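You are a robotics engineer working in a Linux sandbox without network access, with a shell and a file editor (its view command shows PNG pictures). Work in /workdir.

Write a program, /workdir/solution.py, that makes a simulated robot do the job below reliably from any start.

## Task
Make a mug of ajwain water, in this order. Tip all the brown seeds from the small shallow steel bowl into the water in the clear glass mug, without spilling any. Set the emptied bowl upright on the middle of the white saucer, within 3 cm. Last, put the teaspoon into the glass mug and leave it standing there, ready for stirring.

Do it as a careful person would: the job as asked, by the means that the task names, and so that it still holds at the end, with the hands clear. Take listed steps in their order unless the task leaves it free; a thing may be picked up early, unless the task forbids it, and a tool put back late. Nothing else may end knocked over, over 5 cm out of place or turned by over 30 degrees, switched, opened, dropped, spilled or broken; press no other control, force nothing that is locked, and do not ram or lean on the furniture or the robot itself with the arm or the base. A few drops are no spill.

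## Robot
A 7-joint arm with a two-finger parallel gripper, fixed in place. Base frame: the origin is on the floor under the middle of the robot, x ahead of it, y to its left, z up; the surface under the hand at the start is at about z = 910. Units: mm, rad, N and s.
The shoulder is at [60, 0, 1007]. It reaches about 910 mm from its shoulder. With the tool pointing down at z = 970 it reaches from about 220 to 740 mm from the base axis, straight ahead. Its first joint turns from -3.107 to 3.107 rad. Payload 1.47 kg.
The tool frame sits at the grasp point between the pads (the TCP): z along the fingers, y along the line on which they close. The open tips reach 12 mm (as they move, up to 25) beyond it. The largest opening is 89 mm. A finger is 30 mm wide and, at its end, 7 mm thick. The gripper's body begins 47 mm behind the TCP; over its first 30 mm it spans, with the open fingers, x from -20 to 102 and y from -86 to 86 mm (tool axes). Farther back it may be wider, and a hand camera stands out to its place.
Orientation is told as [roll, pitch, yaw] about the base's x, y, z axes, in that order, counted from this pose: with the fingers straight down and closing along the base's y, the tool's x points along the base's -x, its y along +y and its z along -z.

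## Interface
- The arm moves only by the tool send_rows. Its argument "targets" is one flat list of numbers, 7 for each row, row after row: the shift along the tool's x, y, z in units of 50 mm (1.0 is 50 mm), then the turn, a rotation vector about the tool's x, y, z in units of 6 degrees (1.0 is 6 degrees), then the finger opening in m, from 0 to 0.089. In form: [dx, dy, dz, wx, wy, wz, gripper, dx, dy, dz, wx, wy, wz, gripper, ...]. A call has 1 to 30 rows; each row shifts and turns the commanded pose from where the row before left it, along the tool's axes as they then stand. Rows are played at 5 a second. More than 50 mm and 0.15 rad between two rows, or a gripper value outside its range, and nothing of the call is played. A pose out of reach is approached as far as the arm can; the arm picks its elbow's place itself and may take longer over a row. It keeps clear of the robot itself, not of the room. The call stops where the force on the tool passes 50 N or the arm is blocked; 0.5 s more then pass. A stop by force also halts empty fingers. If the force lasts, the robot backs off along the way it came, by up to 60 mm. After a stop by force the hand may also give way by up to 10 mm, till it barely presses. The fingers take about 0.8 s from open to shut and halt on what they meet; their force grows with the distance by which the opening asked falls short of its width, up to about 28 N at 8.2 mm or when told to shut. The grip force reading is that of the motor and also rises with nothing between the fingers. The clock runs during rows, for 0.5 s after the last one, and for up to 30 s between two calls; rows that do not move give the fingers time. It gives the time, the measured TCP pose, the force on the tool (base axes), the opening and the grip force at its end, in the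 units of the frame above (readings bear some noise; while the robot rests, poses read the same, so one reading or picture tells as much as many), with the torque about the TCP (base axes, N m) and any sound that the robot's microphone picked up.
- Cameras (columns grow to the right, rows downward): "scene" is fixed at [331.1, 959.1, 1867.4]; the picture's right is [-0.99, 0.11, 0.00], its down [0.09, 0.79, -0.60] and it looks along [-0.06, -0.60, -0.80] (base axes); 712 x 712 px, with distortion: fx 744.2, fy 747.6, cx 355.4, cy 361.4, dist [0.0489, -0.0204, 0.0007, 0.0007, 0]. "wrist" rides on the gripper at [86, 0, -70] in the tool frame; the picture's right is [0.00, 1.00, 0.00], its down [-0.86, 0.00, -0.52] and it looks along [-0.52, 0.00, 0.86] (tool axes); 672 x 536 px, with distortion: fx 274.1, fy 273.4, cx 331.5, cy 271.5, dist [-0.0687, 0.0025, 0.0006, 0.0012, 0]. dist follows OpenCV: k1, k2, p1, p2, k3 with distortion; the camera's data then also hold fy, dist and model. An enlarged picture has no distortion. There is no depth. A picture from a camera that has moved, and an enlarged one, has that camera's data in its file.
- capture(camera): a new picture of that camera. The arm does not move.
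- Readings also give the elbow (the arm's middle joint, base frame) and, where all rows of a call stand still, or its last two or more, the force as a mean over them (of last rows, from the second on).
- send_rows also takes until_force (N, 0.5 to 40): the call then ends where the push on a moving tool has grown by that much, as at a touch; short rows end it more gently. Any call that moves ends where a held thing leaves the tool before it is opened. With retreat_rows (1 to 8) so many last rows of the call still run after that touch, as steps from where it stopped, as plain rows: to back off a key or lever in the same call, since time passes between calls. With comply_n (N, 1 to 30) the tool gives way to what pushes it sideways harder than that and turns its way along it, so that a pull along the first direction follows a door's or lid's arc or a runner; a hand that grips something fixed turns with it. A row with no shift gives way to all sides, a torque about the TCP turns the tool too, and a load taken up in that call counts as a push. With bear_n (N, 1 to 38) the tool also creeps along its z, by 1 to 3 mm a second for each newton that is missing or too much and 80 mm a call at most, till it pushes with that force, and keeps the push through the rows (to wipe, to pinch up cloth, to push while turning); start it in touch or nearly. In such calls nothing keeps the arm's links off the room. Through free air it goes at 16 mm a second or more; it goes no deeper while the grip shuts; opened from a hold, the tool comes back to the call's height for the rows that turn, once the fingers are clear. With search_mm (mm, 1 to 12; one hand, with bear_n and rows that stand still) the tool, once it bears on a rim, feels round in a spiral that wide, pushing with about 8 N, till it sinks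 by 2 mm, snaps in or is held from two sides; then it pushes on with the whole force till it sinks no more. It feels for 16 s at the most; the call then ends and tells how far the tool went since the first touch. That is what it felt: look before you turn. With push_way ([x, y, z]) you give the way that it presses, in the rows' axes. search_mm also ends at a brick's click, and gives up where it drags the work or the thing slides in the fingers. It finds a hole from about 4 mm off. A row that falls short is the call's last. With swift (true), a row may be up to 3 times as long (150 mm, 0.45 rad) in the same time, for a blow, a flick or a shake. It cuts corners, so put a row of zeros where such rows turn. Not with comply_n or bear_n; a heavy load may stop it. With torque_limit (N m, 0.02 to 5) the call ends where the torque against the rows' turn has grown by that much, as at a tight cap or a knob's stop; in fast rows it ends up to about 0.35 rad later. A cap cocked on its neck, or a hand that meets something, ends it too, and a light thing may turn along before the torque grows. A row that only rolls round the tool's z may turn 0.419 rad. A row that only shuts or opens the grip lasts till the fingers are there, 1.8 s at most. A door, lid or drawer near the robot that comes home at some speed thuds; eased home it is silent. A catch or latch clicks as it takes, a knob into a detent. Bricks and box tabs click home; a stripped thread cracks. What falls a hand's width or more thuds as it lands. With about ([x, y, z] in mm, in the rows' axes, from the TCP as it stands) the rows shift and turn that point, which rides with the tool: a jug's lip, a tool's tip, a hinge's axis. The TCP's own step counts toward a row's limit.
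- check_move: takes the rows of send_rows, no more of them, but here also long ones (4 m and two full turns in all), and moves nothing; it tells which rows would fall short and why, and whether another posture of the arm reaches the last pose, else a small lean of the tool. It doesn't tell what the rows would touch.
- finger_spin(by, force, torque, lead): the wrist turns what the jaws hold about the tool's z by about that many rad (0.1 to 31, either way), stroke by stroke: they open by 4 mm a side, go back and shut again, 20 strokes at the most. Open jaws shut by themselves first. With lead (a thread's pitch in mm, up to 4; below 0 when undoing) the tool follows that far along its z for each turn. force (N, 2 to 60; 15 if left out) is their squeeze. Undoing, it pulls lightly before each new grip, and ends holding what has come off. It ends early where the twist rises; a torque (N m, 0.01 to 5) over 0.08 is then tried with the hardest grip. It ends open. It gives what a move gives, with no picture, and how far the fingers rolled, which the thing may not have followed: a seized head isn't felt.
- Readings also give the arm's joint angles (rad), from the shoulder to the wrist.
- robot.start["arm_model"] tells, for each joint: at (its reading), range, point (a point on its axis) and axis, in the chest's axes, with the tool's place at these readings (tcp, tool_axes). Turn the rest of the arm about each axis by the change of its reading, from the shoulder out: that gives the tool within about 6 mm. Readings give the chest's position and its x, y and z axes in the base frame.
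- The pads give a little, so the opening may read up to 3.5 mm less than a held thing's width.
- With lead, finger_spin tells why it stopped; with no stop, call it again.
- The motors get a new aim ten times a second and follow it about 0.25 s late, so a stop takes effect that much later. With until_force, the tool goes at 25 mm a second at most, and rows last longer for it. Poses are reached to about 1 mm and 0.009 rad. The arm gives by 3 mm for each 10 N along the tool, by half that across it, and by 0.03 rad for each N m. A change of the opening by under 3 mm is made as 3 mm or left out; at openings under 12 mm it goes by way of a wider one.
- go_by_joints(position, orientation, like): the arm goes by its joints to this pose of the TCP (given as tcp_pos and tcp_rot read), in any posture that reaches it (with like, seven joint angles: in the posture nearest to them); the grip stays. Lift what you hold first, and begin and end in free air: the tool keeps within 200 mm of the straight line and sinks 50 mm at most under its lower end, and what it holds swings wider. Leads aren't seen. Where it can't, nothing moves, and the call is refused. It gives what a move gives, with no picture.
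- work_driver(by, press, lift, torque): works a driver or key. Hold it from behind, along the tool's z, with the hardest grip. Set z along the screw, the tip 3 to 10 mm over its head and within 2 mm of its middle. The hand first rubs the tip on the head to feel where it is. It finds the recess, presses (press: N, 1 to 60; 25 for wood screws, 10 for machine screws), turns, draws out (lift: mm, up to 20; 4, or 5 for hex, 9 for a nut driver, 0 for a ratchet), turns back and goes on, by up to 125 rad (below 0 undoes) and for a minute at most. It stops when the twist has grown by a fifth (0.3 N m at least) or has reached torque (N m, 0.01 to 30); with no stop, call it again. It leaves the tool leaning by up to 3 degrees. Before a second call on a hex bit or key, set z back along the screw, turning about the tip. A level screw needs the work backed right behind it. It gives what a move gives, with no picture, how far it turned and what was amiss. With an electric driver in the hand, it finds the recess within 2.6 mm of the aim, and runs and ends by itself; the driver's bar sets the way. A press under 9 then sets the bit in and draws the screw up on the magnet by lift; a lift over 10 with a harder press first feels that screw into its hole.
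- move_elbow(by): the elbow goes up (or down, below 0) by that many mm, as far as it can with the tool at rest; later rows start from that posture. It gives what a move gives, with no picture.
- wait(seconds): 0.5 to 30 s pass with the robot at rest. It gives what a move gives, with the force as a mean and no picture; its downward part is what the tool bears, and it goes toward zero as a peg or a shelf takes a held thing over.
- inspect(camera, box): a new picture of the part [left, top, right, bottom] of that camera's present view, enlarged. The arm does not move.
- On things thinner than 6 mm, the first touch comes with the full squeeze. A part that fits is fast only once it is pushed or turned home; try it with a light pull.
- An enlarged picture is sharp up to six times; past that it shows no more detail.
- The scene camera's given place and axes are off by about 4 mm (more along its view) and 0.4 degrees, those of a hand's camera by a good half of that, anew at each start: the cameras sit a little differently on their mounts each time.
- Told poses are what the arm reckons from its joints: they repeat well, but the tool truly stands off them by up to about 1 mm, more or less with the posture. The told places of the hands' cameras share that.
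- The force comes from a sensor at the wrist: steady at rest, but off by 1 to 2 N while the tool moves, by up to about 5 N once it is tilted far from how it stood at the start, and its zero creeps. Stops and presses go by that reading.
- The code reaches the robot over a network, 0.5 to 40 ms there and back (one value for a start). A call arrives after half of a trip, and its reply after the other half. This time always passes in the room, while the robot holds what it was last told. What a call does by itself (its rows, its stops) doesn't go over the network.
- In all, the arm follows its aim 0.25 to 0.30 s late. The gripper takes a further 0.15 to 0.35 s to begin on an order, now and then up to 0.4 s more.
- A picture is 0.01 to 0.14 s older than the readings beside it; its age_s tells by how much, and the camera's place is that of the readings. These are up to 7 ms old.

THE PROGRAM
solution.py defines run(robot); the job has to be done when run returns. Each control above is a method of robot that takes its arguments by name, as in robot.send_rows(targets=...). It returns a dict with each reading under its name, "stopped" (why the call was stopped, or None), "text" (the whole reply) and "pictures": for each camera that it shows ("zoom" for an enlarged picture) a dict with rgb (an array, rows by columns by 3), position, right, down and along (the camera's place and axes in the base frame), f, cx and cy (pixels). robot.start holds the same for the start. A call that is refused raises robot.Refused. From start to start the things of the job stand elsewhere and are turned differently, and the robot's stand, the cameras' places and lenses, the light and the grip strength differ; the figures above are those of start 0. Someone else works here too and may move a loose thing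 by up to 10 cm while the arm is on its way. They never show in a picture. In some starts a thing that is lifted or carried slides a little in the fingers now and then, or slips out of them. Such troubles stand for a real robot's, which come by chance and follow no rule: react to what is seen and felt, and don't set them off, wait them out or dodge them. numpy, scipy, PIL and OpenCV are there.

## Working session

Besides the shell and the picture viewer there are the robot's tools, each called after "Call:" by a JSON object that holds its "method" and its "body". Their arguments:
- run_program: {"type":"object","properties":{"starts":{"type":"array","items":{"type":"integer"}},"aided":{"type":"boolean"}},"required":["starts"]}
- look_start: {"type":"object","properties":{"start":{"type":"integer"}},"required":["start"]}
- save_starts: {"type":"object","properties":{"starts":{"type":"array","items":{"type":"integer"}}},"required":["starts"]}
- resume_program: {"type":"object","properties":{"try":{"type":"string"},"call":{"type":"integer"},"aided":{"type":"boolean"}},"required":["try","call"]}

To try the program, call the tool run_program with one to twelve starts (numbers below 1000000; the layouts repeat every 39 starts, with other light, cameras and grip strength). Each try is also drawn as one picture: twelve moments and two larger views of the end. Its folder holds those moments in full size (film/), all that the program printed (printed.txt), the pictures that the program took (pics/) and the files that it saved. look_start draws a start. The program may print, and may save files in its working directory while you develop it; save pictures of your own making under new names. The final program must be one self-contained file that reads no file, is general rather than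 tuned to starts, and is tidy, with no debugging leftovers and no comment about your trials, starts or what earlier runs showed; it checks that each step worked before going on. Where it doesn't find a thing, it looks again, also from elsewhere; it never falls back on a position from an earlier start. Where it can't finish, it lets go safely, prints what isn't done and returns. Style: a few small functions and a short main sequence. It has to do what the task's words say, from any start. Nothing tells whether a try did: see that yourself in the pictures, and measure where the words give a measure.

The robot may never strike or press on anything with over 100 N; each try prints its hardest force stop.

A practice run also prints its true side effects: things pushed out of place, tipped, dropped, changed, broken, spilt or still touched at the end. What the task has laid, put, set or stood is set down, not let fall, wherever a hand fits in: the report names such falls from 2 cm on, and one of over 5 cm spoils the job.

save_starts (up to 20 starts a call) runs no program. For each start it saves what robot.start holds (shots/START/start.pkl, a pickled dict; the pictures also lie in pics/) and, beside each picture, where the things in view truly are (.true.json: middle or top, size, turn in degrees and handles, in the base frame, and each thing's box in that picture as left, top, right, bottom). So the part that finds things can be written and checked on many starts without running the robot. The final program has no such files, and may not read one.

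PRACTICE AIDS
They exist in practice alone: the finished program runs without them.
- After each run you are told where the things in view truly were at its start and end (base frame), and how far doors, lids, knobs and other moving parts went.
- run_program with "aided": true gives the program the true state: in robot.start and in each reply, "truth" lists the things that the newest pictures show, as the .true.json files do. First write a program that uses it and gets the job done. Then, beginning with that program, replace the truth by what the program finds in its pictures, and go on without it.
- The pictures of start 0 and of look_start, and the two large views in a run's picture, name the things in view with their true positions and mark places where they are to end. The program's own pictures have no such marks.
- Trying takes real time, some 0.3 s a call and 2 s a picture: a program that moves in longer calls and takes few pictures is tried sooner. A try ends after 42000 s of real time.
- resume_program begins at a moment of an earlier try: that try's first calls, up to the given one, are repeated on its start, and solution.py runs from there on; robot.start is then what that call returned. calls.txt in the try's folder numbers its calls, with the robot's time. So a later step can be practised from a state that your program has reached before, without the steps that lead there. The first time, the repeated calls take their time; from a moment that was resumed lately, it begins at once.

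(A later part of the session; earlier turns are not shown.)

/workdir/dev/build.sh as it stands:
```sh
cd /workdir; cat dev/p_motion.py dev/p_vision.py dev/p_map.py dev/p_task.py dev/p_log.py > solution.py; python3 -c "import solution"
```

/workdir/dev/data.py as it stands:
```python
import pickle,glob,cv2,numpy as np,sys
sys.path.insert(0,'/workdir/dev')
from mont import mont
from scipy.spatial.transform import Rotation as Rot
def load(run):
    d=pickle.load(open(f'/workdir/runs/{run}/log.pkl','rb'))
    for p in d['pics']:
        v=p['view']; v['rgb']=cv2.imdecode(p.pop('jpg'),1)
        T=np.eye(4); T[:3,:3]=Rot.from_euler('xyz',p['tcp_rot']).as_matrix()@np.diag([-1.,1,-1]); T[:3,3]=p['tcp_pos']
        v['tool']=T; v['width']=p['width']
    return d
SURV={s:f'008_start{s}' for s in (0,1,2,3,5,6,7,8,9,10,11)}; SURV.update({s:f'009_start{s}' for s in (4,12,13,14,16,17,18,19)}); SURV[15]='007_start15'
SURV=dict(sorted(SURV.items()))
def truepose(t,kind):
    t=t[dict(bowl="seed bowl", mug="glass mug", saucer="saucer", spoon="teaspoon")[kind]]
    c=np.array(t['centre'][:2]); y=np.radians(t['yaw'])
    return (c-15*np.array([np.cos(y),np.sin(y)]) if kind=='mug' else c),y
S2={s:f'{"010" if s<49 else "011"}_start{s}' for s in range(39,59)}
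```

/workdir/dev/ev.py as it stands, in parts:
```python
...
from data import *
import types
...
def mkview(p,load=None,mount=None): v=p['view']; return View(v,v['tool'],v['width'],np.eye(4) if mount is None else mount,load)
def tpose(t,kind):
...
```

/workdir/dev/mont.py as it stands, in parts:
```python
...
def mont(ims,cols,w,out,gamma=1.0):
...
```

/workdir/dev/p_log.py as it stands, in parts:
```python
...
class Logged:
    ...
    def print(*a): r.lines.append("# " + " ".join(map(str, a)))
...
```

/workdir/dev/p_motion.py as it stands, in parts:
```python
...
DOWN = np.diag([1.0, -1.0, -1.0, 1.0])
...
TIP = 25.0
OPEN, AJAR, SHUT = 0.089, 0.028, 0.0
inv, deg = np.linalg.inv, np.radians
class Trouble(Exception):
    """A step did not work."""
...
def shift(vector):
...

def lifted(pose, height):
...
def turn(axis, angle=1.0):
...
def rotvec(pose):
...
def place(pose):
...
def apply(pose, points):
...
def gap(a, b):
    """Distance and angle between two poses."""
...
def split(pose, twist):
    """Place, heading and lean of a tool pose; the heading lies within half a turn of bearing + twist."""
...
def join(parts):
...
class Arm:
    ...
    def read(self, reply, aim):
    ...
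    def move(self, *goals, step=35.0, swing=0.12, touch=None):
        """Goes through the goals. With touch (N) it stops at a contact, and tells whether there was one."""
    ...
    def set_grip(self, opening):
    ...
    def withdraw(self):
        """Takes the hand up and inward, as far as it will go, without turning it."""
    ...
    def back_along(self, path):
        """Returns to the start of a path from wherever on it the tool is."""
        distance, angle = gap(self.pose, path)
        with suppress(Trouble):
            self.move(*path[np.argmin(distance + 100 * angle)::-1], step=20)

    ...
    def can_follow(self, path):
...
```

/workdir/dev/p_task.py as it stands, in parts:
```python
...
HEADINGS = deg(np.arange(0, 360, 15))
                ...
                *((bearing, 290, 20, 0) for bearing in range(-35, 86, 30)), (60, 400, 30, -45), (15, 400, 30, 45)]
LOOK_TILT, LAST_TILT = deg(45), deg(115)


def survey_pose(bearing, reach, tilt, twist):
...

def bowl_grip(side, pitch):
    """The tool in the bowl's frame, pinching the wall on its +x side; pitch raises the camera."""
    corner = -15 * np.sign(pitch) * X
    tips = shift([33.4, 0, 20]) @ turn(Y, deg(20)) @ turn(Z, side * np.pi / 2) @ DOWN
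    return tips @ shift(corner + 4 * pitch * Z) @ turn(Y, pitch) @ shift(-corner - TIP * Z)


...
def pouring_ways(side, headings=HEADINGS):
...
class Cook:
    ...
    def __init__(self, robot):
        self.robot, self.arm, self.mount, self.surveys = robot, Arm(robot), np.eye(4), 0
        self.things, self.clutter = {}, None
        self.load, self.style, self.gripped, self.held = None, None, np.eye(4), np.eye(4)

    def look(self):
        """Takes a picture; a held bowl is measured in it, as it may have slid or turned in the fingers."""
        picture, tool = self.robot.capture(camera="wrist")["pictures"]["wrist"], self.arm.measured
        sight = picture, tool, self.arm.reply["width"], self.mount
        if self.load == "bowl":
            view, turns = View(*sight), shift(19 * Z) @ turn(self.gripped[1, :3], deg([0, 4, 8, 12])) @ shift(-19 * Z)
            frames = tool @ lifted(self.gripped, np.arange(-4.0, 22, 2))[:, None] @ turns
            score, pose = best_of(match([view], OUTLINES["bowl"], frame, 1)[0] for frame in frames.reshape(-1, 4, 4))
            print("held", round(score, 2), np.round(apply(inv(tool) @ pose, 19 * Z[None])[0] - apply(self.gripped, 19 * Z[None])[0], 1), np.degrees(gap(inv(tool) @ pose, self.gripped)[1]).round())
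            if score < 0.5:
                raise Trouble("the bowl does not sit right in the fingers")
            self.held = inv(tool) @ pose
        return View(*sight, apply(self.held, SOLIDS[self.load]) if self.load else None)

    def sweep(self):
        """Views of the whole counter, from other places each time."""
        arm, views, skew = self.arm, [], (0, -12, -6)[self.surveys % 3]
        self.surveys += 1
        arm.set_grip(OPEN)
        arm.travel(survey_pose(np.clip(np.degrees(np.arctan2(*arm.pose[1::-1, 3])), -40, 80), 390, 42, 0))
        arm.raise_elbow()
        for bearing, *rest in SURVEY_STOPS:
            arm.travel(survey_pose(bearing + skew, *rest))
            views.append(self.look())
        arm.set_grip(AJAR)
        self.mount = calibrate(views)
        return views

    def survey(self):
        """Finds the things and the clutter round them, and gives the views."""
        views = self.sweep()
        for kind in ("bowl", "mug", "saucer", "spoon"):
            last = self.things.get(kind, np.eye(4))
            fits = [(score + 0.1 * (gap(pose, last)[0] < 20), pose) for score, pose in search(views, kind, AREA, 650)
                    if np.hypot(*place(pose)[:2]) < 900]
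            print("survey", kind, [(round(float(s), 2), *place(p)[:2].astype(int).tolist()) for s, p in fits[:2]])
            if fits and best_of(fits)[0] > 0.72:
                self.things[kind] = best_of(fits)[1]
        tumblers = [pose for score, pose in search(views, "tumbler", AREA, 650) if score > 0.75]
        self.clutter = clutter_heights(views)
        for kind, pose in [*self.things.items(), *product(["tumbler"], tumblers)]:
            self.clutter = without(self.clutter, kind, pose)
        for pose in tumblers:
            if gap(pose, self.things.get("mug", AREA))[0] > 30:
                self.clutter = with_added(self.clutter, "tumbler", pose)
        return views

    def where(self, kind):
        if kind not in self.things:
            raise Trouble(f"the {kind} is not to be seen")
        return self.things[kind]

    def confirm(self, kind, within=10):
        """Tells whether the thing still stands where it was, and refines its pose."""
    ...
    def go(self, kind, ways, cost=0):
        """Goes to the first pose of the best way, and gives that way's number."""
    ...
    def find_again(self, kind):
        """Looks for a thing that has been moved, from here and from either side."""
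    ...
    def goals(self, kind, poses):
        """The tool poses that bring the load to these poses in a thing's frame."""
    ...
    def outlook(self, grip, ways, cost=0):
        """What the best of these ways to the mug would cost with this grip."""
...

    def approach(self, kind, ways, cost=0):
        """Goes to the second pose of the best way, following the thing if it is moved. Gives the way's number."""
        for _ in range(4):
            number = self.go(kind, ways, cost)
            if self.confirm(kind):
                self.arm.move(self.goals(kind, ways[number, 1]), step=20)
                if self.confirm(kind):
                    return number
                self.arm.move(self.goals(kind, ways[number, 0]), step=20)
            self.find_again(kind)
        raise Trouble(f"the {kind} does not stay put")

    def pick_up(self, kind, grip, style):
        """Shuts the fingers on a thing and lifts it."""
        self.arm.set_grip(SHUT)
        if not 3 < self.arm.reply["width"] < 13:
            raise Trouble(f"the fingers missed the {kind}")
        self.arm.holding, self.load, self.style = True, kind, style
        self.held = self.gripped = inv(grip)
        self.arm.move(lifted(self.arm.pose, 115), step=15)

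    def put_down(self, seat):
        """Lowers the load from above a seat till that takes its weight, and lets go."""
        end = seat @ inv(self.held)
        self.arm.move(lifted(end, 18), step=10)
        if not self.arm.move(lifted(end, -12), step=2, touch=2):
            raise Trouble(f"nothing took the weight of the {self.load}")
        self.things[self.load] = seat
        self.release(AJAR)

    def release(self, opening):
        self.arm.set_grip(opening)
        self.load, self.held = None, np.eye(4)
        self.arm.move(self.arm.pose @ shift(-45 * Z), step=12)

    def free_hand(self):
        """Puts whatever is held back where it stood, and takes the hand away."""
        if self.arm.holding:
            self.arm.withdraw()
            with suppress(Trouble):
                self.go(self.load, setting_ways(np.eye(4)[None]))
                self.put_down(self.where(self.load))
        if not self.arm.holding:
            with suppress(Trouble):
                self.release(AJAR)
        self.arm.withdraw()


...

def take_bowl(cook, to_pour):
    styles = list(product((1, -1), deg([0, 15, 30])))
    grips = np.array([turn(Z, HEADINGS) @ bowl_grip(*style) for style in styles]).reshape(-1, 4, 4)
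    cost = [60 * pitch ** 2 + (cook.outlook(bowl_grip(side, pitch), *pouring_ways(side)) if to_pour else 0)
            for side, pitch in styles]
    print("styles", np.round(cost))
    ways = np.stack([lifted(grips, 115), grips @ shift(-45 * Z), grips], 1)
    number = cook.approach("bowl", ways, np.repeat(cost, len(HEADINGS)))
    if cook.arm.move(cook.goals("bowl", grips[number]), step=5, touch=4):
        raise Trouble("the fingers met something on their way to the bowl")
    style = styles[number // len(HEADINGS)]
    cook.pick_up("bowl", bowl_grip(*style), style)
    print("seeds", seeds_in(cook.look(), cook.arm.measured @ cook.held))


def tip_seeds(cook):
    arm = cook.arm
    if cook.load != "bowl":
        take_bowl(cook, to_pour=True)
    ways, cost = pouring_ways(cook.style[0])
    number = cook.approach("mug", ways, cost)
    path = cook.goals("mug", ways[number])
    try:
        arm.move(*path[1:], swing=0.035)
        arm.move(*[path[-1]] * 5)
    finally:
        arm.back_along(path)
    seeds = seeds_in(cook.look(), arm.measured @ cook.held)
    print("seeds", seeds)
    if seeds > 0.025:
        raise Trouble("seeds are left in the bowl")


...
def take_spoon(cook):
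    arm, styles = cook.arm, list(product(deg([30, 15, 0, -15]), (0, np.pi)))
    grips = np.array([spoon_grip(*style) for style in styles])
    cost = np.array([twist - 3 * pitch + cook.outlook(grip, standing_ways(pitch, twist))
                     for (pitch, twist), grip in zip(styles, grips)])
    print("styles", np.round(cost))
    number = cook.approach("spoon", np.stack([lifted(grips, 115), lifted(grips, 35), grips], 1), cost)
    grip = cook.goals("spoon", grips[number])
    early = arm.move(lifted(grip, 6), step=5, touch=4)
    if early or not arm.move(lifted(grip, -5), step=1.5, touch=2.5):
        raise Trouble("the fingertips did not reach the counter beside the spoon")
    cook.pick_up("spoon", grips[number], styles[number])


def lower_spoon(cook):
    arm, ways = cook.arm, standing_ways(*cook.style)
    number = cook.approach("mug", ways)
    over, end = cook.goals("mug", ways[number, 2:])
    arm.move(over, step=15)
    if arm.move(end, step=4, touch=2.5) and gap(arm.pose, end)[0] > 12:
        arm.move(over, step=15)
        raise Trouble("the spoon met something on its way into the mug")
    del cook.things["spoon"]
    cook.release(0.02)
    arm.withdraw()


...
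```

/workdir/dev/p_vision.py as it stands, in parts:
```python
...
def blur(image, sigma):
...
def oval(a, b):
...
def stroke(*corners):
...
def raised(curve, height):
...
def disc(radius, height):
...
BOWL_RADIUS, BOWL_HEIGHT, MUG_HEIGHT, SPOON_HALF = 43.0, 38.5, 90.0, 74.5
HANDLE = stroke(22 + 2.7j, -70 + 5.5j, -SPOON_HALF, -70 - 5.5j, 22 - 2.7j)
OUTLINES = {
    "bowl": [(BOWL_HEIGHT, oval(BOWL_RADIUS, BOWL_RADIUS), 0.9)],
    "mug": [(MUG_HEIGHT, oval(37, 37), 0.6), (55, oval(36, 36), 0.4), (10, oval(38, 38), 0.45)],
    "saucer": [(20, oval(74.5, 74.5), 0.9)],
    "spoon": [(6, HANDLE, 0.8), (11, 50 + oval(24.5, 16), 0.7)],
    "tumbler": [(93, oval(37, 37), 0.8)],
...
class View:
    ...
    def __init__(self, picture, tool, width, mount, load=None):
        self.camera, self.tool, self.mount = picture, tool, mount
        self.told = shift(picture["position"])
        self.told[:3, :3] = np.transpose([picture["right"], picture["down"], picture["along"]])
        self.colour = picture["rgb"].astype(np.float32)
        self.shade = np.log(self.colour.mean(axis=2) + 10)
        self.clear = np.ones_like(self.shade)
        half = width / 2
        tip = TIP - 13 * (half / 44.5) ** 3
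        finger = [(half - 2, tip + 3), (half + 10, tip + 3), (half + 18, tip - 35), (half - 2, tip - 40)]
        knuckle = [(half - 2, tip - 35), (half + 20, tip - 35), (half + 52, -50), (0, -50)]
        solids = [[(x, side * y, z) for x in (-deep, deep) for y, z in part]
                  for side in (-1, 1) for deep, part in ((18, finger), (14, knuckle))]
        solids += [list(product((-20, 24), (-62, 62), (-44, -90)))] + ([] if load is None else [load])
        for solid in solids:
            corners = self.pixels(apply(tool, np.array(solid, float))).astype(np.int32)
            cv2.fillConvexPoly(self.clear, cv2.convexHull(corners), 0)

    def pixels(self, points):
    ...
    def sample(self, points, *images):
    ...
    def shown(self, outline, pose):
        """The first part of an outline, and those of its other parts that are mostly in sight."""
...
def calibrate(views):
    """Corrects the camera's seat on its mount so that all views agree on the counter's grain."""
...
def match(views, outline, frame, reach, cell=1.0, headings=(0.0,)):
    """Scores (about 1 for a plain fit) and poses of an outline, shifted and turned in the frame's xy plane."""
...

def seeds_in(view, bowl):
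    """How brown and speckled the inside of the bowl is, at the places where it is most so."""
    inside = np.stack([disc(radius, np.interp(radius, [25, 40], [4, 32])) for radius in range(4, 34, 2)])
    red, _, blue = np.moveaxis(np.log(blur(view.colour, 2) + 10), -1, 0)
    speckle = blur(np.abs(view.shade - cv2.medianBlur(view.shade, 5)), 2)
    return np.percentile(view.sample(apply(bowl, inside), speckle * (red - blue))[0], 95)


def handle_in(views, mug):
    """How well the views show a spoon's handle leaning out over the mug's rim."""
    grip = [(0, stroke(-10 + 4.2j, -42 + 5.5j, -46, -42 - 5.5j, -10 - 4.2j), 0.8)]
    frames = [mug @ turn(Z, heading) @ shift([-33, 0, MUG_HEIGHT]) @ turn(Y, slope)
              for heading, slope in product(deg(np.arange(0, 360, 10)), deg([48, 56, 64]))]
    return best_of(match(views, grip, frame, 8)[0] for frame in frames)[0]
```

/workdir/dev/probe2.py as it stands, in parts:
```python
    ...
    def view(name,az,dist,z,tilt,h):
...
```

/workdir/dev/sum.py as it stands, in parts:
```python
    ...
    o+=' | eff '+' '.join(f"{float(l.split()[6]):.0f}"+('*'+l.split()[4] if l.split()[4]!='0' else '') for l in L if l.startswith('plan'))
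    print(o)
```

```bash
cd /workdir; cat > /tmp/sp.py <<'E'
PARTS=('p_motion.py','p_vision.py','p_map.py','p_task.py')
import sys; sys.path.insert(0,'/workdir/dev')
from ev import *
ims=[]
for run in sys.argv[1:]:
    d=load(run); P_=d['pics']
    for i,p in enumerate(P_):
        if not p['where'].startswith('confirm<take_spoon'): continue
        v=mkview(p,mount=p['mount']); t=p['truth']['teaspoon']; T=tpose(p['truth'],'spoon')
        s,pose=match([v],v.shown(OUTLINES['spoon'],p['things']['spoon']),p['things']['spoon'],12,1.,deg(np.arange(-6,7,1.5)))[0]
        e=inv(T)@pose; e0=inv(T)@p['things']['spoon']
        print(run,p['n'],'parts',len(v.shown(OUTLINES['spoon'],p['things']['spoon'])),round(s,2),'err',place(e)[:2].round(1),np.degrees(rotvec(e)[2]).round(1),'prior',place(e0)[:2].round(1),np.degrees(rotvec(e0)[2]).round(1),t['centre'],t['yaw'],t['tilt'])
        if p['n']==69 and run[-2:] in('39','43'):
            im=cv2.resize(p['view']['rgb'][...,::-1].copy(),None,fx=2,fy=2,interpolation=cv2.INTER_CUBIC)
            for h,c,_ in OUTLINES['spoon']:
                for q in v.pixels(apply(pose,raised(c[::10],h))): cv2.circle(im,tuple((2*q+0.5).astype(int).tolist()),1,(0,0,255),-1)
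            ims.append(im[350:950,460:860])
mont(ims,2,400,'/tmp/m.png',0.6)
E
python3 /tmp/sp.py 015_start39 015_start43 015_start44 015_start45 015_start46 015_start48 015_start49; for r in 014_start39 015_start39 015_start43 015_start48 014_start41 014_start55; do echo $r $(awk '/t=/{match($0,/t=[0-9.]*/);t=substr($0,RSTART+2,RLENGTH-2);match($0,/w=[0-9.]*/);w=substr($0,RSTART+2,RLENGTH-2)} /^# held/{gsub(/[][]/," ");printf "%s:%s(w%s) ",t,$6,w}' runs/$r/log.txt); done
```

```text
015_start39 67 parts 2 0.92 err [0.8 0.3] -1.0 prior [-1.2 -0.7] -1.0 [617.0, 47.0, 918.0] -163.0 0
015_start39 69 parts 2 1.03 err [ 3.2 -2.7] 0.5 prior [ 3.1 -5.7] -1.0 [621.0, 42.0, 918.0] -163.0 3
015_start39 112 parts 2 0.87 err [1.4 0.8] -0.0 prior [-2.6 -1.2] -0.0 [648.0, 8.0, 918.0] -160.0 0
015_start39 114 parts 2 1.02 err [1.4 0.8] -0.0 prior [1.4 0.8] -0.0 [648.0, 8.0, 918.0] -160.0 0
015_start43 67 parts 2 0.94 err [0.4 2.3] -0.5 prior [-1.6  1.3] 1.0 [362.0, 156.0, 918.0] -141.0 0
015_start43 69 parts 2 1.03 err [ 0.3 -4.5] -1.5 prior [ -1.9 -11.4] -1.5 [369.0, 144.0, 918.0] -140.0 19
015_start43 113 parts 2 0.91 err [1.5 2.4] 1.0 prior [-2.5  3.3] 1.0 [396.0, 99.0, 918.0] -141.0 13
015_start43 115 parts 2 0.87 err [0.6 1.3] 1.0 prior [1.5 2.4] 1.0 [396.0, 99.0, 918.0] -141.0 13
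015_start43 160 parts 2 0.96 err [-0.2  2.4] -0.0 prior [-3.2  2.4] -0.0 [396.0, 108.0, 918.0] -144.0 18
015_start43 162 parts 2 0.88 err [-0.2  1.4] -0.0 prior [-0.2  2.4] -0.0 [396.0, 108.0, 918.0] -144.0 18
015_start44 68 parts 2 1.01 err [3.  0.7] -0.5 prior [ 2.  -0.3] -2.0 [668.0, -8.0, 918.0] 98.0 0
015_start44 70 parts 2 0.99 err [ 2.  -1.3] -0.5 prior [3.  0.7] -0.5 [668.0, -8.0, 918.0] 98.0 0
015_start45 68 parts 2 1.12 err [2.9 0.7] -0.0 prior [5.9 3.7] -0.0 [667.0, -36.0, 918.0] -32.0 0
015_start45 70 parts 2 1.11 err [1.9 0.7] -0.0 prior [2.9 0.7] -0.0 [667.0, -36.0, 918.0] -32.0 0
015_start46 68 parts 2 0.99 err [ 1.9 -1.2] 0.5 prior [ 1.9 -1.2] 5.0 [629.0, 166.0, 918.0] -85.0 0
015_start46 70 parts 2 0.31 err [47.1 13.4] 6.5 prior [53.1 10.4] 0.5 [613.0, 216.0, 918.0] -85.0 1
015_start46 81 parts 2 1.12 err [ 2.2 -1. ] 0.5 prior [ 1.2 -0. ] 0.5 [613.0, 216.0, 918.0] -85.0 0
015_start46 83 parts 2 1.02 err [ 1.2 -1. ] 0.5 prior [ 2.2 -1. ] 0.5 [613.0, 216.0, 918.0] -85.0 0
015_start48 129 parts 2 1.11 err [2.4 1.2] 0.5 prior [3.3 2.2] 2.0 [614.0, 268.0, 918.0] -34.0 0
015_start48 131 parts 2 1.05 err [0.4 1.2] -1.0 prior [2.4 1.2] 0.5 [614.0, 268.0, 918.0] -34.0 0
015_start49 67 parts 2 0.75 err [ 0.7 -2.4] -0.0 prior [ 2.8 -1.5] -3.0 [631.0, 261.0, 918.0] 47.0 0
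015_start49 69 parts 2 0.82 err [ 0.7 -2.4] -0.0 prior [ 0.7 -2.4] -0.0 [631.0, 261.0, 918.0] 47.0 0
014_start39 73.1:0.3(w6.4) 73.1:-0.(w6.4) 76.7:0.3(w6.4) 77.7:0.3(w6.4) 87.1:-2.3(w6.4) 91.5:6.(w5.9) 96.5:6.3(w5.9) 98.0:12.3(w5.6)
015_start39 73.2:-0.3(w6.4) 77.1:-0.3(w6.4) 78.1:-0.3(w6.4) 91.8:1.7(w5.9) 97.0:9.7(w5.6) 98.4:9.7(w5.6)
015_start43 78.3:-0.(w6.4) 84.8:6.3(w6.0) 86.0:6.(w6.0) 99.8:6.3(w6.0) 105.1:8.3(w6.0) 106.6:8.3(w6.0)
015_start48 72.3:3.7(w6.5) 77.2:9.7(w6.0) 78.4:9.7(w6.0) 92.2:11.7(w5.5) 98.4:15.7(w5.5) 99.8:13.7(w5.5) 180.8:-3.7(w6.7) 182.4:-1.7(w6.7) 183.8:-1.7(w6.7)
014_start41 72.4:4.3(w6.5) 72.4:4.3(w6.5) 78.8:4.3(w6.5) 79.9:4.3(w6.5) 89.2:1.7(w6.5) 93.7:3.7(w6.1) 98.3:4.3(w6.1) 99.7:4.3(w6.1)
014_start55 79.7:-0.6(w6.3) 79.7:-0.3(w6.3) 85.0:6.3(w6.3) 86.1:-2.2(w6.3) 95.8:-2.6(w6.3) 108.9:-2.4(w88.8) 188.0:-4.1(w7.3) 188.0:-4.1(w7.3) 191.1:-0.6(w7.3) 192.3:-0.3(w7.3) 202.4:-4.1(w6.9) 207.7:-0.1(w6.3) 211.3:-2.4(w6.3) 212.8:-2.6(w5.9)
```

View /tmp/m.png

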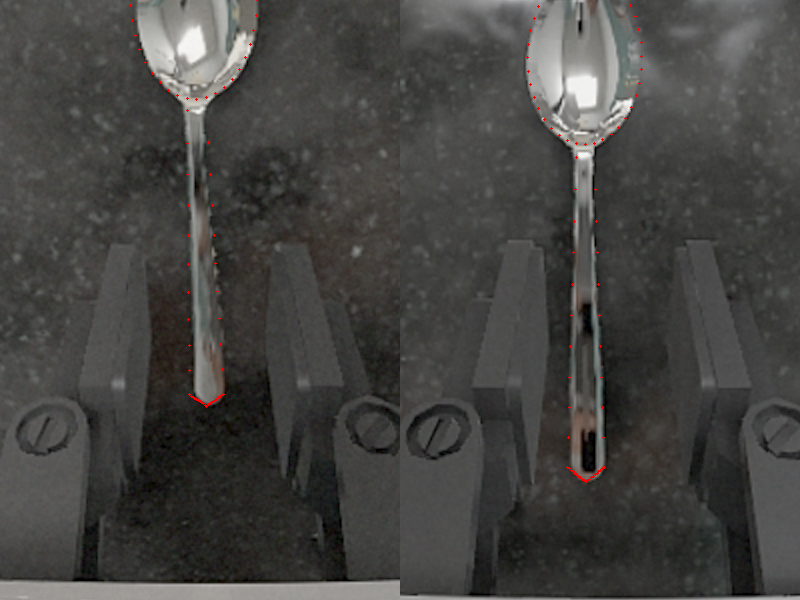

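```bash
cd /workdir; cat > /tmp/hd.py <<'E'
PARTS=('p_motion.py','p_vision.py','p_map.py','p_task.py')
import sys; sys.path.insert(0,'/workdir/dev')
from ev import *
ims=[]
for run in sys.argv[1:]:
    d=load(run); P_=d['pics'][-14:]; V=[mkview(p) for p in P_]; calibrate(V); t=P_[-1]['truth']; M=tpose(t,'mug')
    s=t['teaspoon']; print(run,s['centre']-place(M),s['yaw'],s['tilt'],{k:v for k,v in s.items() if k not in('centre','yaw','tilt','box','name')})
    c=place(M)+[0,0,90]; L=[]
    for v in V:
        if v.sample(c[None,None],v.clear)[0][0,0]>0.9:
            q=v.pixels(c[None])[0]; L.append((np.linalg.norm(place(v.told)-c),cv2.getRectSubPix(v.colour.astype(np.uint8)[...,::-1].copy(),(130,130),tuple(map(float,q)))))
    print(len(L),[int(a) for a,_ in L]); L.sort(key=lambda a:a[0]); ims+=[i for _,i in (L+L)[:6]]
mont(ims,6,230,'/tmp/m.png',0.7)
E
python3 /tmp/hd.py 015_start39 015_start45 015_start46 015_start44
```

```text
015_start39 [-14.42   0.13  68.  ] 0.0 54 {'size': [149.0, 32.0, 15.0], 'foot_top_z': [912.0, 1044.0], 'handles': [[251.0, 362.0, 995.0]]}
8 [367, 375, 562, 438, 359, 379, 359, 485]
015_start45 [-9.36 11.49 68.  ] -47.0 53 {'size': [149.0, 32.0, 15.0], 'foot_top_z': [914.0, 1043.0], 'handles': [[337.0, 352.0, 995.0]]}
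10 [461, 376, 369, 444, 554, 430, 360, 395, 355, 470]
015_start46 [-14.34  -1.59  68.  ] -4.0 54 {'size': [149.0, 32.0, 15.0], 'foot_top_z': [913.0, 1043.0], 'handles': [[267.0, 297.0, 995.0]]}
8 [368, 372, 536, 421, 350, 371, 361, 472]
015_start44 [14.51  1.12 68.  ] -180.0 54 {'size': [149.0, 32.0, 15.0], 'foot_top_z': [913.0, 1043.0], 'handles': [[503.0, 409.0, 995.0]]}
10 [539, 430, 403, 477, 765, 482, 418, 473, 385, 502]
```

View /tmp/m.png

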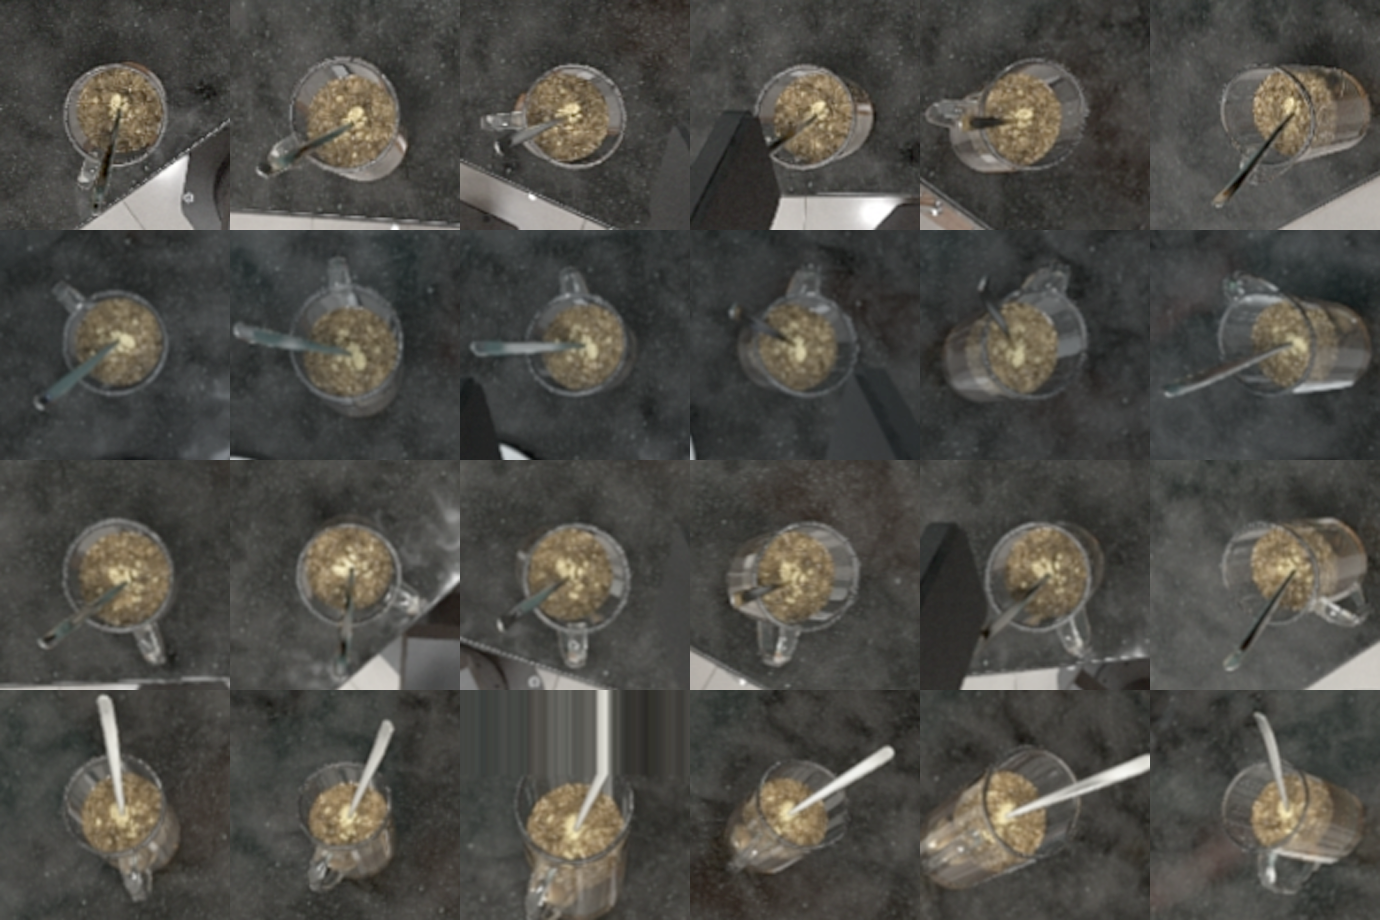

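```bash
cd /workdir; cat > /tmp/hd2.py <<'E'
PARTS=('p_motion.py','p_vision.py','p_map.py','p_task.py')
import sys; sys.path.insert(0,'/workdir/dev')
from ev import *
def h2(views,mug,outline,slopes,reach):
    frames=[mug@turn(Z,h)@shift([-33,0,MUG_HEIGHT+2])@turn(Y,s)@shift([31,0,-6]) for h,s in product(deg(np.arange(0,360,6)),deg(slopes))]
    r=[match(views,outline,f,reach)[0] for f in frames]; i=np.argmax([a for a,_ in r])
    return f"{r[i][0]:.2f} {place(inv(frames[i])@r[i][1])[:2].round()} {slopes[i%len(slopes)]}"
for run in sys.argv[1:]:
    d=load(run); P_=d['pics']; idx=[i for i,p in enumerate(P_) if 'survey' in p['where']]
    for k in sorted({0,len(idx)//14-2,len(idx)//14-1}):
        ii=idx[14*k:14*k+14]
        V=[mkview(P_[i],mount=P_[min(ii[-1]+1,len(P_)-1)]['mount']) for i in ii]; t=P_[ii[-1]]['truth']; M=tpose(t,'mug')
        t0=time.time()
        print(run,k,t['teaspoon']['tilt'],h2(V,M,[(6,HANDLE,0.8)],[54,62],6),'|',h2(V,M,[(6,stroke(5+3.2j,-70+5.5j,-74.5,-70-5.5j,5-3.2j),0.8)],[54,62],6),round(time.time()-t0,1),flush=True)
E
python3 /tmp/hd2.py 015_start39 015_start45 015_start46 015_start44 015_start49 015_start43 015_start48
```

```text
015_start39 0 0 0.40 [-4. -6.] 62 | 0.39 [-2. -6.] 62 3.4
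015_start39 1 0 0.58 [6. 6.] 54 | 0.52 [ 6. -6.] 54 3.9
015_start39 2 54 0.70 [-4.  3.] 54 | 0.68 [2. 6.] 54 3.7
015_start45 0 0 0.26 [-6.  6.] 62 | 0.26 [-2.  6.] 62 3.8
015_start45 1 53 0.78 [-6.  6.] 62 | 0.80 [-6.  6.] 62 3.8
015_start46 0 0 0.27 [-6. -6.] 62 | 0.28 [0. 6.] 62 3.9
015_start46 1 54 0.67 [-6. -3.] 54 | 0.70 [-6. -3.] 54 3.2
015_start44 0 0 0.49 [-6. -6.] 62 | 0.50 [-6.  6.] 54 3.3
015_start44 1 54 0.88 [-4. -6.] 54 | 0.99 [-4. -6.] 54 3.5
015_start49 0 0 0.31 [6. 5.] 62 | 0.32 [-5. -6.] 62 3.9
015_start49 1 54 0.66 [-2.  0.] 54 | 0.68 [-2.  0.] 54 3.8
015_start43 0 0 0.60 [-6.  6.] 54 | 0.62 [-6.  6.] 54 3.5
015_start43 2 18 0.75 [ 6. -0.] 54 | 0.72 [-0.  6.] 62 3.6
015_start43 3 53 0.76 [-4.  5.] 54 | 0.82 [-3.  5.] 54 3.5
015_start48 0 0 0.53 [-6.  6.] 54 | 0.55 [-6.  6.] 54 3.5
015_start48 1 0 0.60 [-2.  5.] 54 | 0.61 [-6. -1.] 54 3.4
015_start48 2 53 0.87 [-6.  4.] 54 | 0.98 [-3.  4.] 54 3.3
```

```bash
cd /workdir; cat > /tmp/hd3.py <<'E'
PARTS=('p_motion.py','p_vision.py','p_map.py','p_task.py')
import sys; sys.path.insert(0,'/workdir/dev')
from ev import *
def stripe(views,mug):
    out=[]
    ring=apply(mug,np.stack([raised(oval(r,r)[::5],57) for r in (14,18,22,26)]))
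    for v in views:
        r,g,b=np.moveaxis(np.log(v.colour+10),-1,0)
        br,cl=v.sample(ring,r-b,v.clear)
        if cl.min()<0.9: continue
        e=place(v.told)-place(mug)-57*Z
        B=ndimage.uniform_filter1d(br.mean(0),3,mode='wrap')
        out.append((np.degrees(np.arccos(e[2]/np.linalg.norm(e))),B.min()/np.median(B)))
    out.sort(); return ' '.join(f"{a:.0f}:{b:.2f}" for a,b in out[:6])
for run in sys.argv[1:]:
    d=load(run); P_=d['pics']; idx=[i for i,p in enumerate(P_) if 'survey' in p['where']]
    for k in range(1,len(idx)//14):
        ii=idx[14*k:14*k+14]
        V=[mkview(P_[i],mount=P_[min(ii[-1]+1,len(P_)-1)]['mount']) for i in ii]; t=P_[ii[-1]]['truth']; M=tpose(t,'mug')
        print(run,k,t['teaspoon']['tilt'],round(handle_in(V,M),2),stripe(V,M),flush=True)
E
python3 /tmp/hd3.py 015_start39 015_start45 015_start46 015_start44 015_start49 015_start43 015_start48 014_start41
```

```text
015_start39 1 0 0.5 5:0.90 15:0.91 18:0.86 19:0.88 39:0.66 44:0.50
015_start39 2 54 0.67 9:0.42 11:0.21 15:0.16 15:0.74 23:0.40 36:0.67
015_start45 1 53 0.76 5:-0.22 12:-0.09 15:-0.16 27:0.42 34:0.35 39:0.36
015_start46 1 54 0.76 10:0.11 10:0.68 12:0.23 14:0.46 20:0.38 33:0.57
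015_start44 1 54 1.09 21:0.18 25:0.26 31:0.19 32:0.25 39:0.42 40:0.24
015_start49 1 54 0.78 9:0.27 12:0.85 13:0.33 16:0.79 19:0.61 35:0.37
015_start43 1 13 0.65 26:0.60 33:0.59 34:0.50 35:0.54 37:0.54 39:0.44
015_start43 2 18 0.66 26:0.59 29:0.63 34:0.61 36:0.51 37:0.46 38:0.71
015_start43 3 53 0.92 26:0.22 28:0.25 30:0.29 35:0.33 38:0.51 42:0.76
015_start48 1 0 0.57 28:0.55 31:0.55 35:0.54 42:0.60 44:0.77 45:0.54
015_start48 2 53 1.08 28:0.24 30:0.26 38:0.41 39:0.39 42:0.31 43:0.29
014_start41 1 5 0.55 18:0.92 25:0.72 26:0.71 34:0.62 35:0.62 49:0.53
014_start41 2 13 0.52 16:0.88 27:0.73 30:0.66 30:0.63 31:0.61 46:0.49
014_start41 3 177 0.51 18:0.89 20:0.91 26:0.77 28:0.67 29:0.71 35:0.64
```

```bash
cd /workdir; python3 - <<'E'
v=open('dev/p_vision.py').read()
v=v.replace('''        self.colour = picture["rgb"].astype(np.float32)
        self.shade = np.log(self.colour.mean(axis=2) + 10)
''','''        colour = picture["rgb"].astype(np.float32) + 10
        self.shade, self.brown = np.log(colour.mean(axis=2)), np.log(colour[..., 0] / colour[..., 2])
''')
a=v.index("def seeds_in")
v=v[:a]+'''def seeds_in(view, bowl):
    """Whether some of the bowl's inside is brown and speckled."""
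    inside = np.stack([disc(radius, np.interp(radius, [25, 40], [4, 32])) for radius in range(4, 34, 2)])
    speckle = blur(np.abs(view.shade - cv2.medianBlur(view.shade, 5)), 2)
    amount = np.percentile(view.sample(apply(bowl, inside), speckle * blur(view.brown, 2))[0], 95)
    print("seeds", amount)
    return amount > 0.025


def spoon_in(view, mug):
    """Whether a handle is seen to cut across the brown layer of seeds in the mug."""
    rings = apply(mug, np.stack([raised(oval(radius, radius)[::5], 57) for radius in (14, 18, 22, 26)]))
    brown, clear = view.sample(rings, view.brown, view.clear)
    spokes = ndimage.uniform_filter1d(brown.mean(axis=0), 3, mode="wrap")
    distance, height = gap(view.told, mug)[0], view.told[2, 3] - mug[2, 3]
    if clear.min() > 0.9: print("stripe", round(height / distance, 2), round(np.median(spokes), 2), round(spokes.min() / np.median(spokes), 2))
    return clear.min() > 0.9 and height > 0.75 * distance and spokes.min() < 0.4 * np.median(spokes)
'''
open('dev/p_vision.py','w').write(v)

t=open('dev/p_task.py').read()
t=t.replace('''def bowl_grip(side, pitch):
    """The tool in the bowl's frame, pinching the wall on its +x side; pitch raises the camera."""
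    corner = -15 * np.sign(pitch) * X
    tips = shift([33.4, 0, 20]) @ turn(Y, deg(20)) @ turn(Z, side * np.pi / 2) @ DOWN
''','''def bowl_grip(side, pitch, height):
    """The tool in the bowl's frame, pinching the wall on its +x side down to a height; pitch raises the camera."""
    corner = -15 * np.sign(pitch) * X
    tips = shift([26 + 0.37 * height, 0, height]) @ turn(Y, deg(20)) @ turn(Z, side * np.pi / 2) @ DOWN
''')
a=t.index("def take_bowl"); b=t.index("def tip_seeds")
t=t[:a]+'''def take_bowl(cook, to_pour):
    """Pinches the bowl's wall: deeply and fit for pouring if it is full, higher up otherwise."""
    styles, height = list(product((1, -1), deg([0, 15, 30]))), 13 if to_pour else 20
    grips = np.array([turn(Z, HEADINGS) @ bowl_grip(*style, height) for style in styles]).reshape(-1, 4, 4)
    cost = np.array([60 * pitch ** 2 for _, pitch in styles])
    if to_pour:
        cost += [cook.outlook(bowl_grip(side, max(pitch - SAG, 0), height), *pouring_ways(side))
                 for side, pitch in styles]
    print("styles", np.round(cost))
    ways = np.stack([lifted(grips, 115), grips @ shift(-45 * Z), grips], 1)
    number = cook.approach("bowl", ways, np.repeat(cost, len(HEADINGS)))
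    if cook.arm.move(cook.goals("bowl", grips[number]), step=5, touch=4):
        raise Trouble("the fingers met something on their way to the bowl")
    cook.pick_up("bowl", grips[number], styles[number // len(HEADINGS)])
    seeds_in(cook.look(), cook.arm.measured @ cook.held)


'''+t[b:]
t=t.replace("LOOK_TILT, LAST_TILT = deg(45), deg(115)\n","LOOK_TILT, LAST_TILT = deg(45), deg(115)\nSAG = deg(12)  # how far a bowl that is pinched askew may turn in the fingers\n")
t=t.replace("turn(self.gripped[1, :3], deg([0, 4, 8, 12]))","turn(self.gripped[1, :3], np.linspace(0, SAG, 4))")
t=t.replace("np.arange(-4.0, 22, 2)","np.arange(-4.0, 28, 2)")
t=t.replace('''    seeds = seeds_in(cook.look(), arm.measured @ cook.held)
    print("seeds", seeds)
    if seeds > 0.025:
''','''    if seeds_in(cook.look(), arm.measured @ cook.held):
''')
# bowl frame is turned so that the grip sits on its +x side
t=t.replace('''    cook.pick_up("bowl", grips[number], styles[number // len(HEADINGS)])
''','''    style, heading = styles[number // len(HEADINGS)], HEADINGS[number % len(HEADINGS)]
    cook.things["bowl"] = cook.where("bowl") @ turn(Z, heading)
    cook.pick_up("bowl", bowl_grip(*style, height), style)
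''')
a=t.index("    def approach(self"); b=t.index("    def pick_up(self")
t=t[:a]+'''    def approach(self, kind, ways, cost=0):
        """Goes to the second pose of the best way, following the thing if it is moved. Gives the way's number."""
        for _ in range(5):
            number = self.go(kind, ways, cost)
            for stage in (1, 2):
                if not self.confirm(kind):
                    self.arm.move(self.goals(kind, ways[number, 0]), step=20)
                    self.find_again(kind)
                    break
                if not self.arm.can_follow(self.goals(kind, ways[number, stage:])):
                    break
                if stage == 2:
                    return number
                self.arm.move(self.goals(kind, ways[number, 1]), step=20)
        raise Trouble(f"the {kind} could not be approached")

'''+t[b:]
t=t.replace('''        self.arm.move(lifted(end, 18), step=10)
''','''        self.arm.move(lifted(end, 25), step=10)
''').replace("self.arm.move(lifted(end, -12), step=2, touch=2)","self.arm.move(lifted(end, -12), step=2.5, touch=2)")
t=t.replace("        self.release(AJAR)\n\n    def release(self, opening):\n        self.arm.set_grip(opening)","        self.release()\n\n    def release(self):\n        self.arm.set_grip(LOOSE)")
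t=t.replace("self.release(AJAR)","self.release()").replace("cook.release(0.02)","cook.release()")
t=t.replace('''        self.arm.move(self.arm.pose @ shift(-45 * Z), step=12)
''','''        self.arm.move(self.arm.pose @ shift(-45 * Z), step=12)
        self.arm.set_grip(AJAR)
''')
t=t.replace('''            self.arm.withdraw()
            with suppress(Trouble):
                self.go(self.load''','''            self.arm.withdraw()
            self.held = self.gripped
            with suppress(Trouble):
                self.go(self.load''')
t=t.replace('''    early = arm.move(lifted(grip, 6), step=5, touch=4)
    if early or not arm.move(lifted(grip, -5), step=1.5, touch=2.5):
''','''    if arm.move(lifted(grip, 6), step=5, touch=4) or not cook.confirm("spoon", 5):
        raise Trouble("the spoon is not between the fingers")
    if not arm.move(lifted(grip, -5), step=1.5, touch=2.5):
''')
t=t.replace('''        lower_spoon(cook)
    score = handle_in(cook.survey(), cook.where("mug"))
    print("SL handle", round(score, 2))
    if score < 0.0:
''','''        lower_spoon(cook)
        cook.survey()
    if not any([spoon_in(view, cook.where("mug")) for view in cook.views]):
''')
t=t.replace('''        """Finds the things and the clutter round them, and gives the views."""
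        views = self.sweep()''','''        """Finds the things and the clutter round them."""
        views = self.views = self.sweep()''').replace('''pose)
        return views

    def where''','''pose)

    def where''').replace("self.things, self.clutter = {}, None","self.things, self.clutter, self.views = {}, None, []")
open('dev/p_task.py','w').write(t)
m=open('dev/p_motion.py').read()
m=m.replace("OPEN, AJAR, SHUT = 0.089, 0.028, 0.0","OPEN, AJAR, LOOSE, SHUT = 0.089, 0.028, 0.018, 0.0")
m=m.replace("distance + 100 * angle)::-1], step=20)","distance + 100 * angle)::-1], swing=0.14)")
open('dev/p_motion.py','w').write(m)
s=open('dev/sum.py').read()
s=s.replace("    print(o)","    o+=' | stripe '+' '.join(x for x in sorted(l.split()[3] for l in L if l.startswith('stripe') and float(l.split()[1])>0.75)[:3])\n    print(o)")
open('dev/sum.py','w').write(s)
E
sh dev/build.sh; sed -n '/def approach/,/def pick_up/p' solution.py
```

```text
    def approach(self, kind, ways, cost=0):
        """Goes to the second pose of the best way, following the thing if it is moved. Gives the way's number."""
        for _ in range(5):
            number = self.go(kind, ways, cost)
            for stage in (1, 2):
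                if not self.confirm(kind):
                    self.arm.move(self.goals(kind, ways[number, 0]), step=20)
                    self.find_again(kind)
                    break
                if not self.arm.can_follow(self.goals(kind, ways[number, stage:])):
                    break
                if stage == 2:
                    return number
                self.arm.move(self.goals(kind, ways[number, 1]), step=20)
        raise Trouble(f"the {kind} could not be approached")

    def pick_up(self, kind, grip, style):
```

```bash
cd /workdir; python3 - <<'E'
t=open('dev/p_task.py').read()
t=t.replace("        self.arm.set_grip(AJAR)\n\n    def free_hand","        self.arm.grip = AJAR\n\n    def free_hand")
open('dev/p_task.py','w').write(t)
E
sh dev/build.sh
```

```text
(no output)
```

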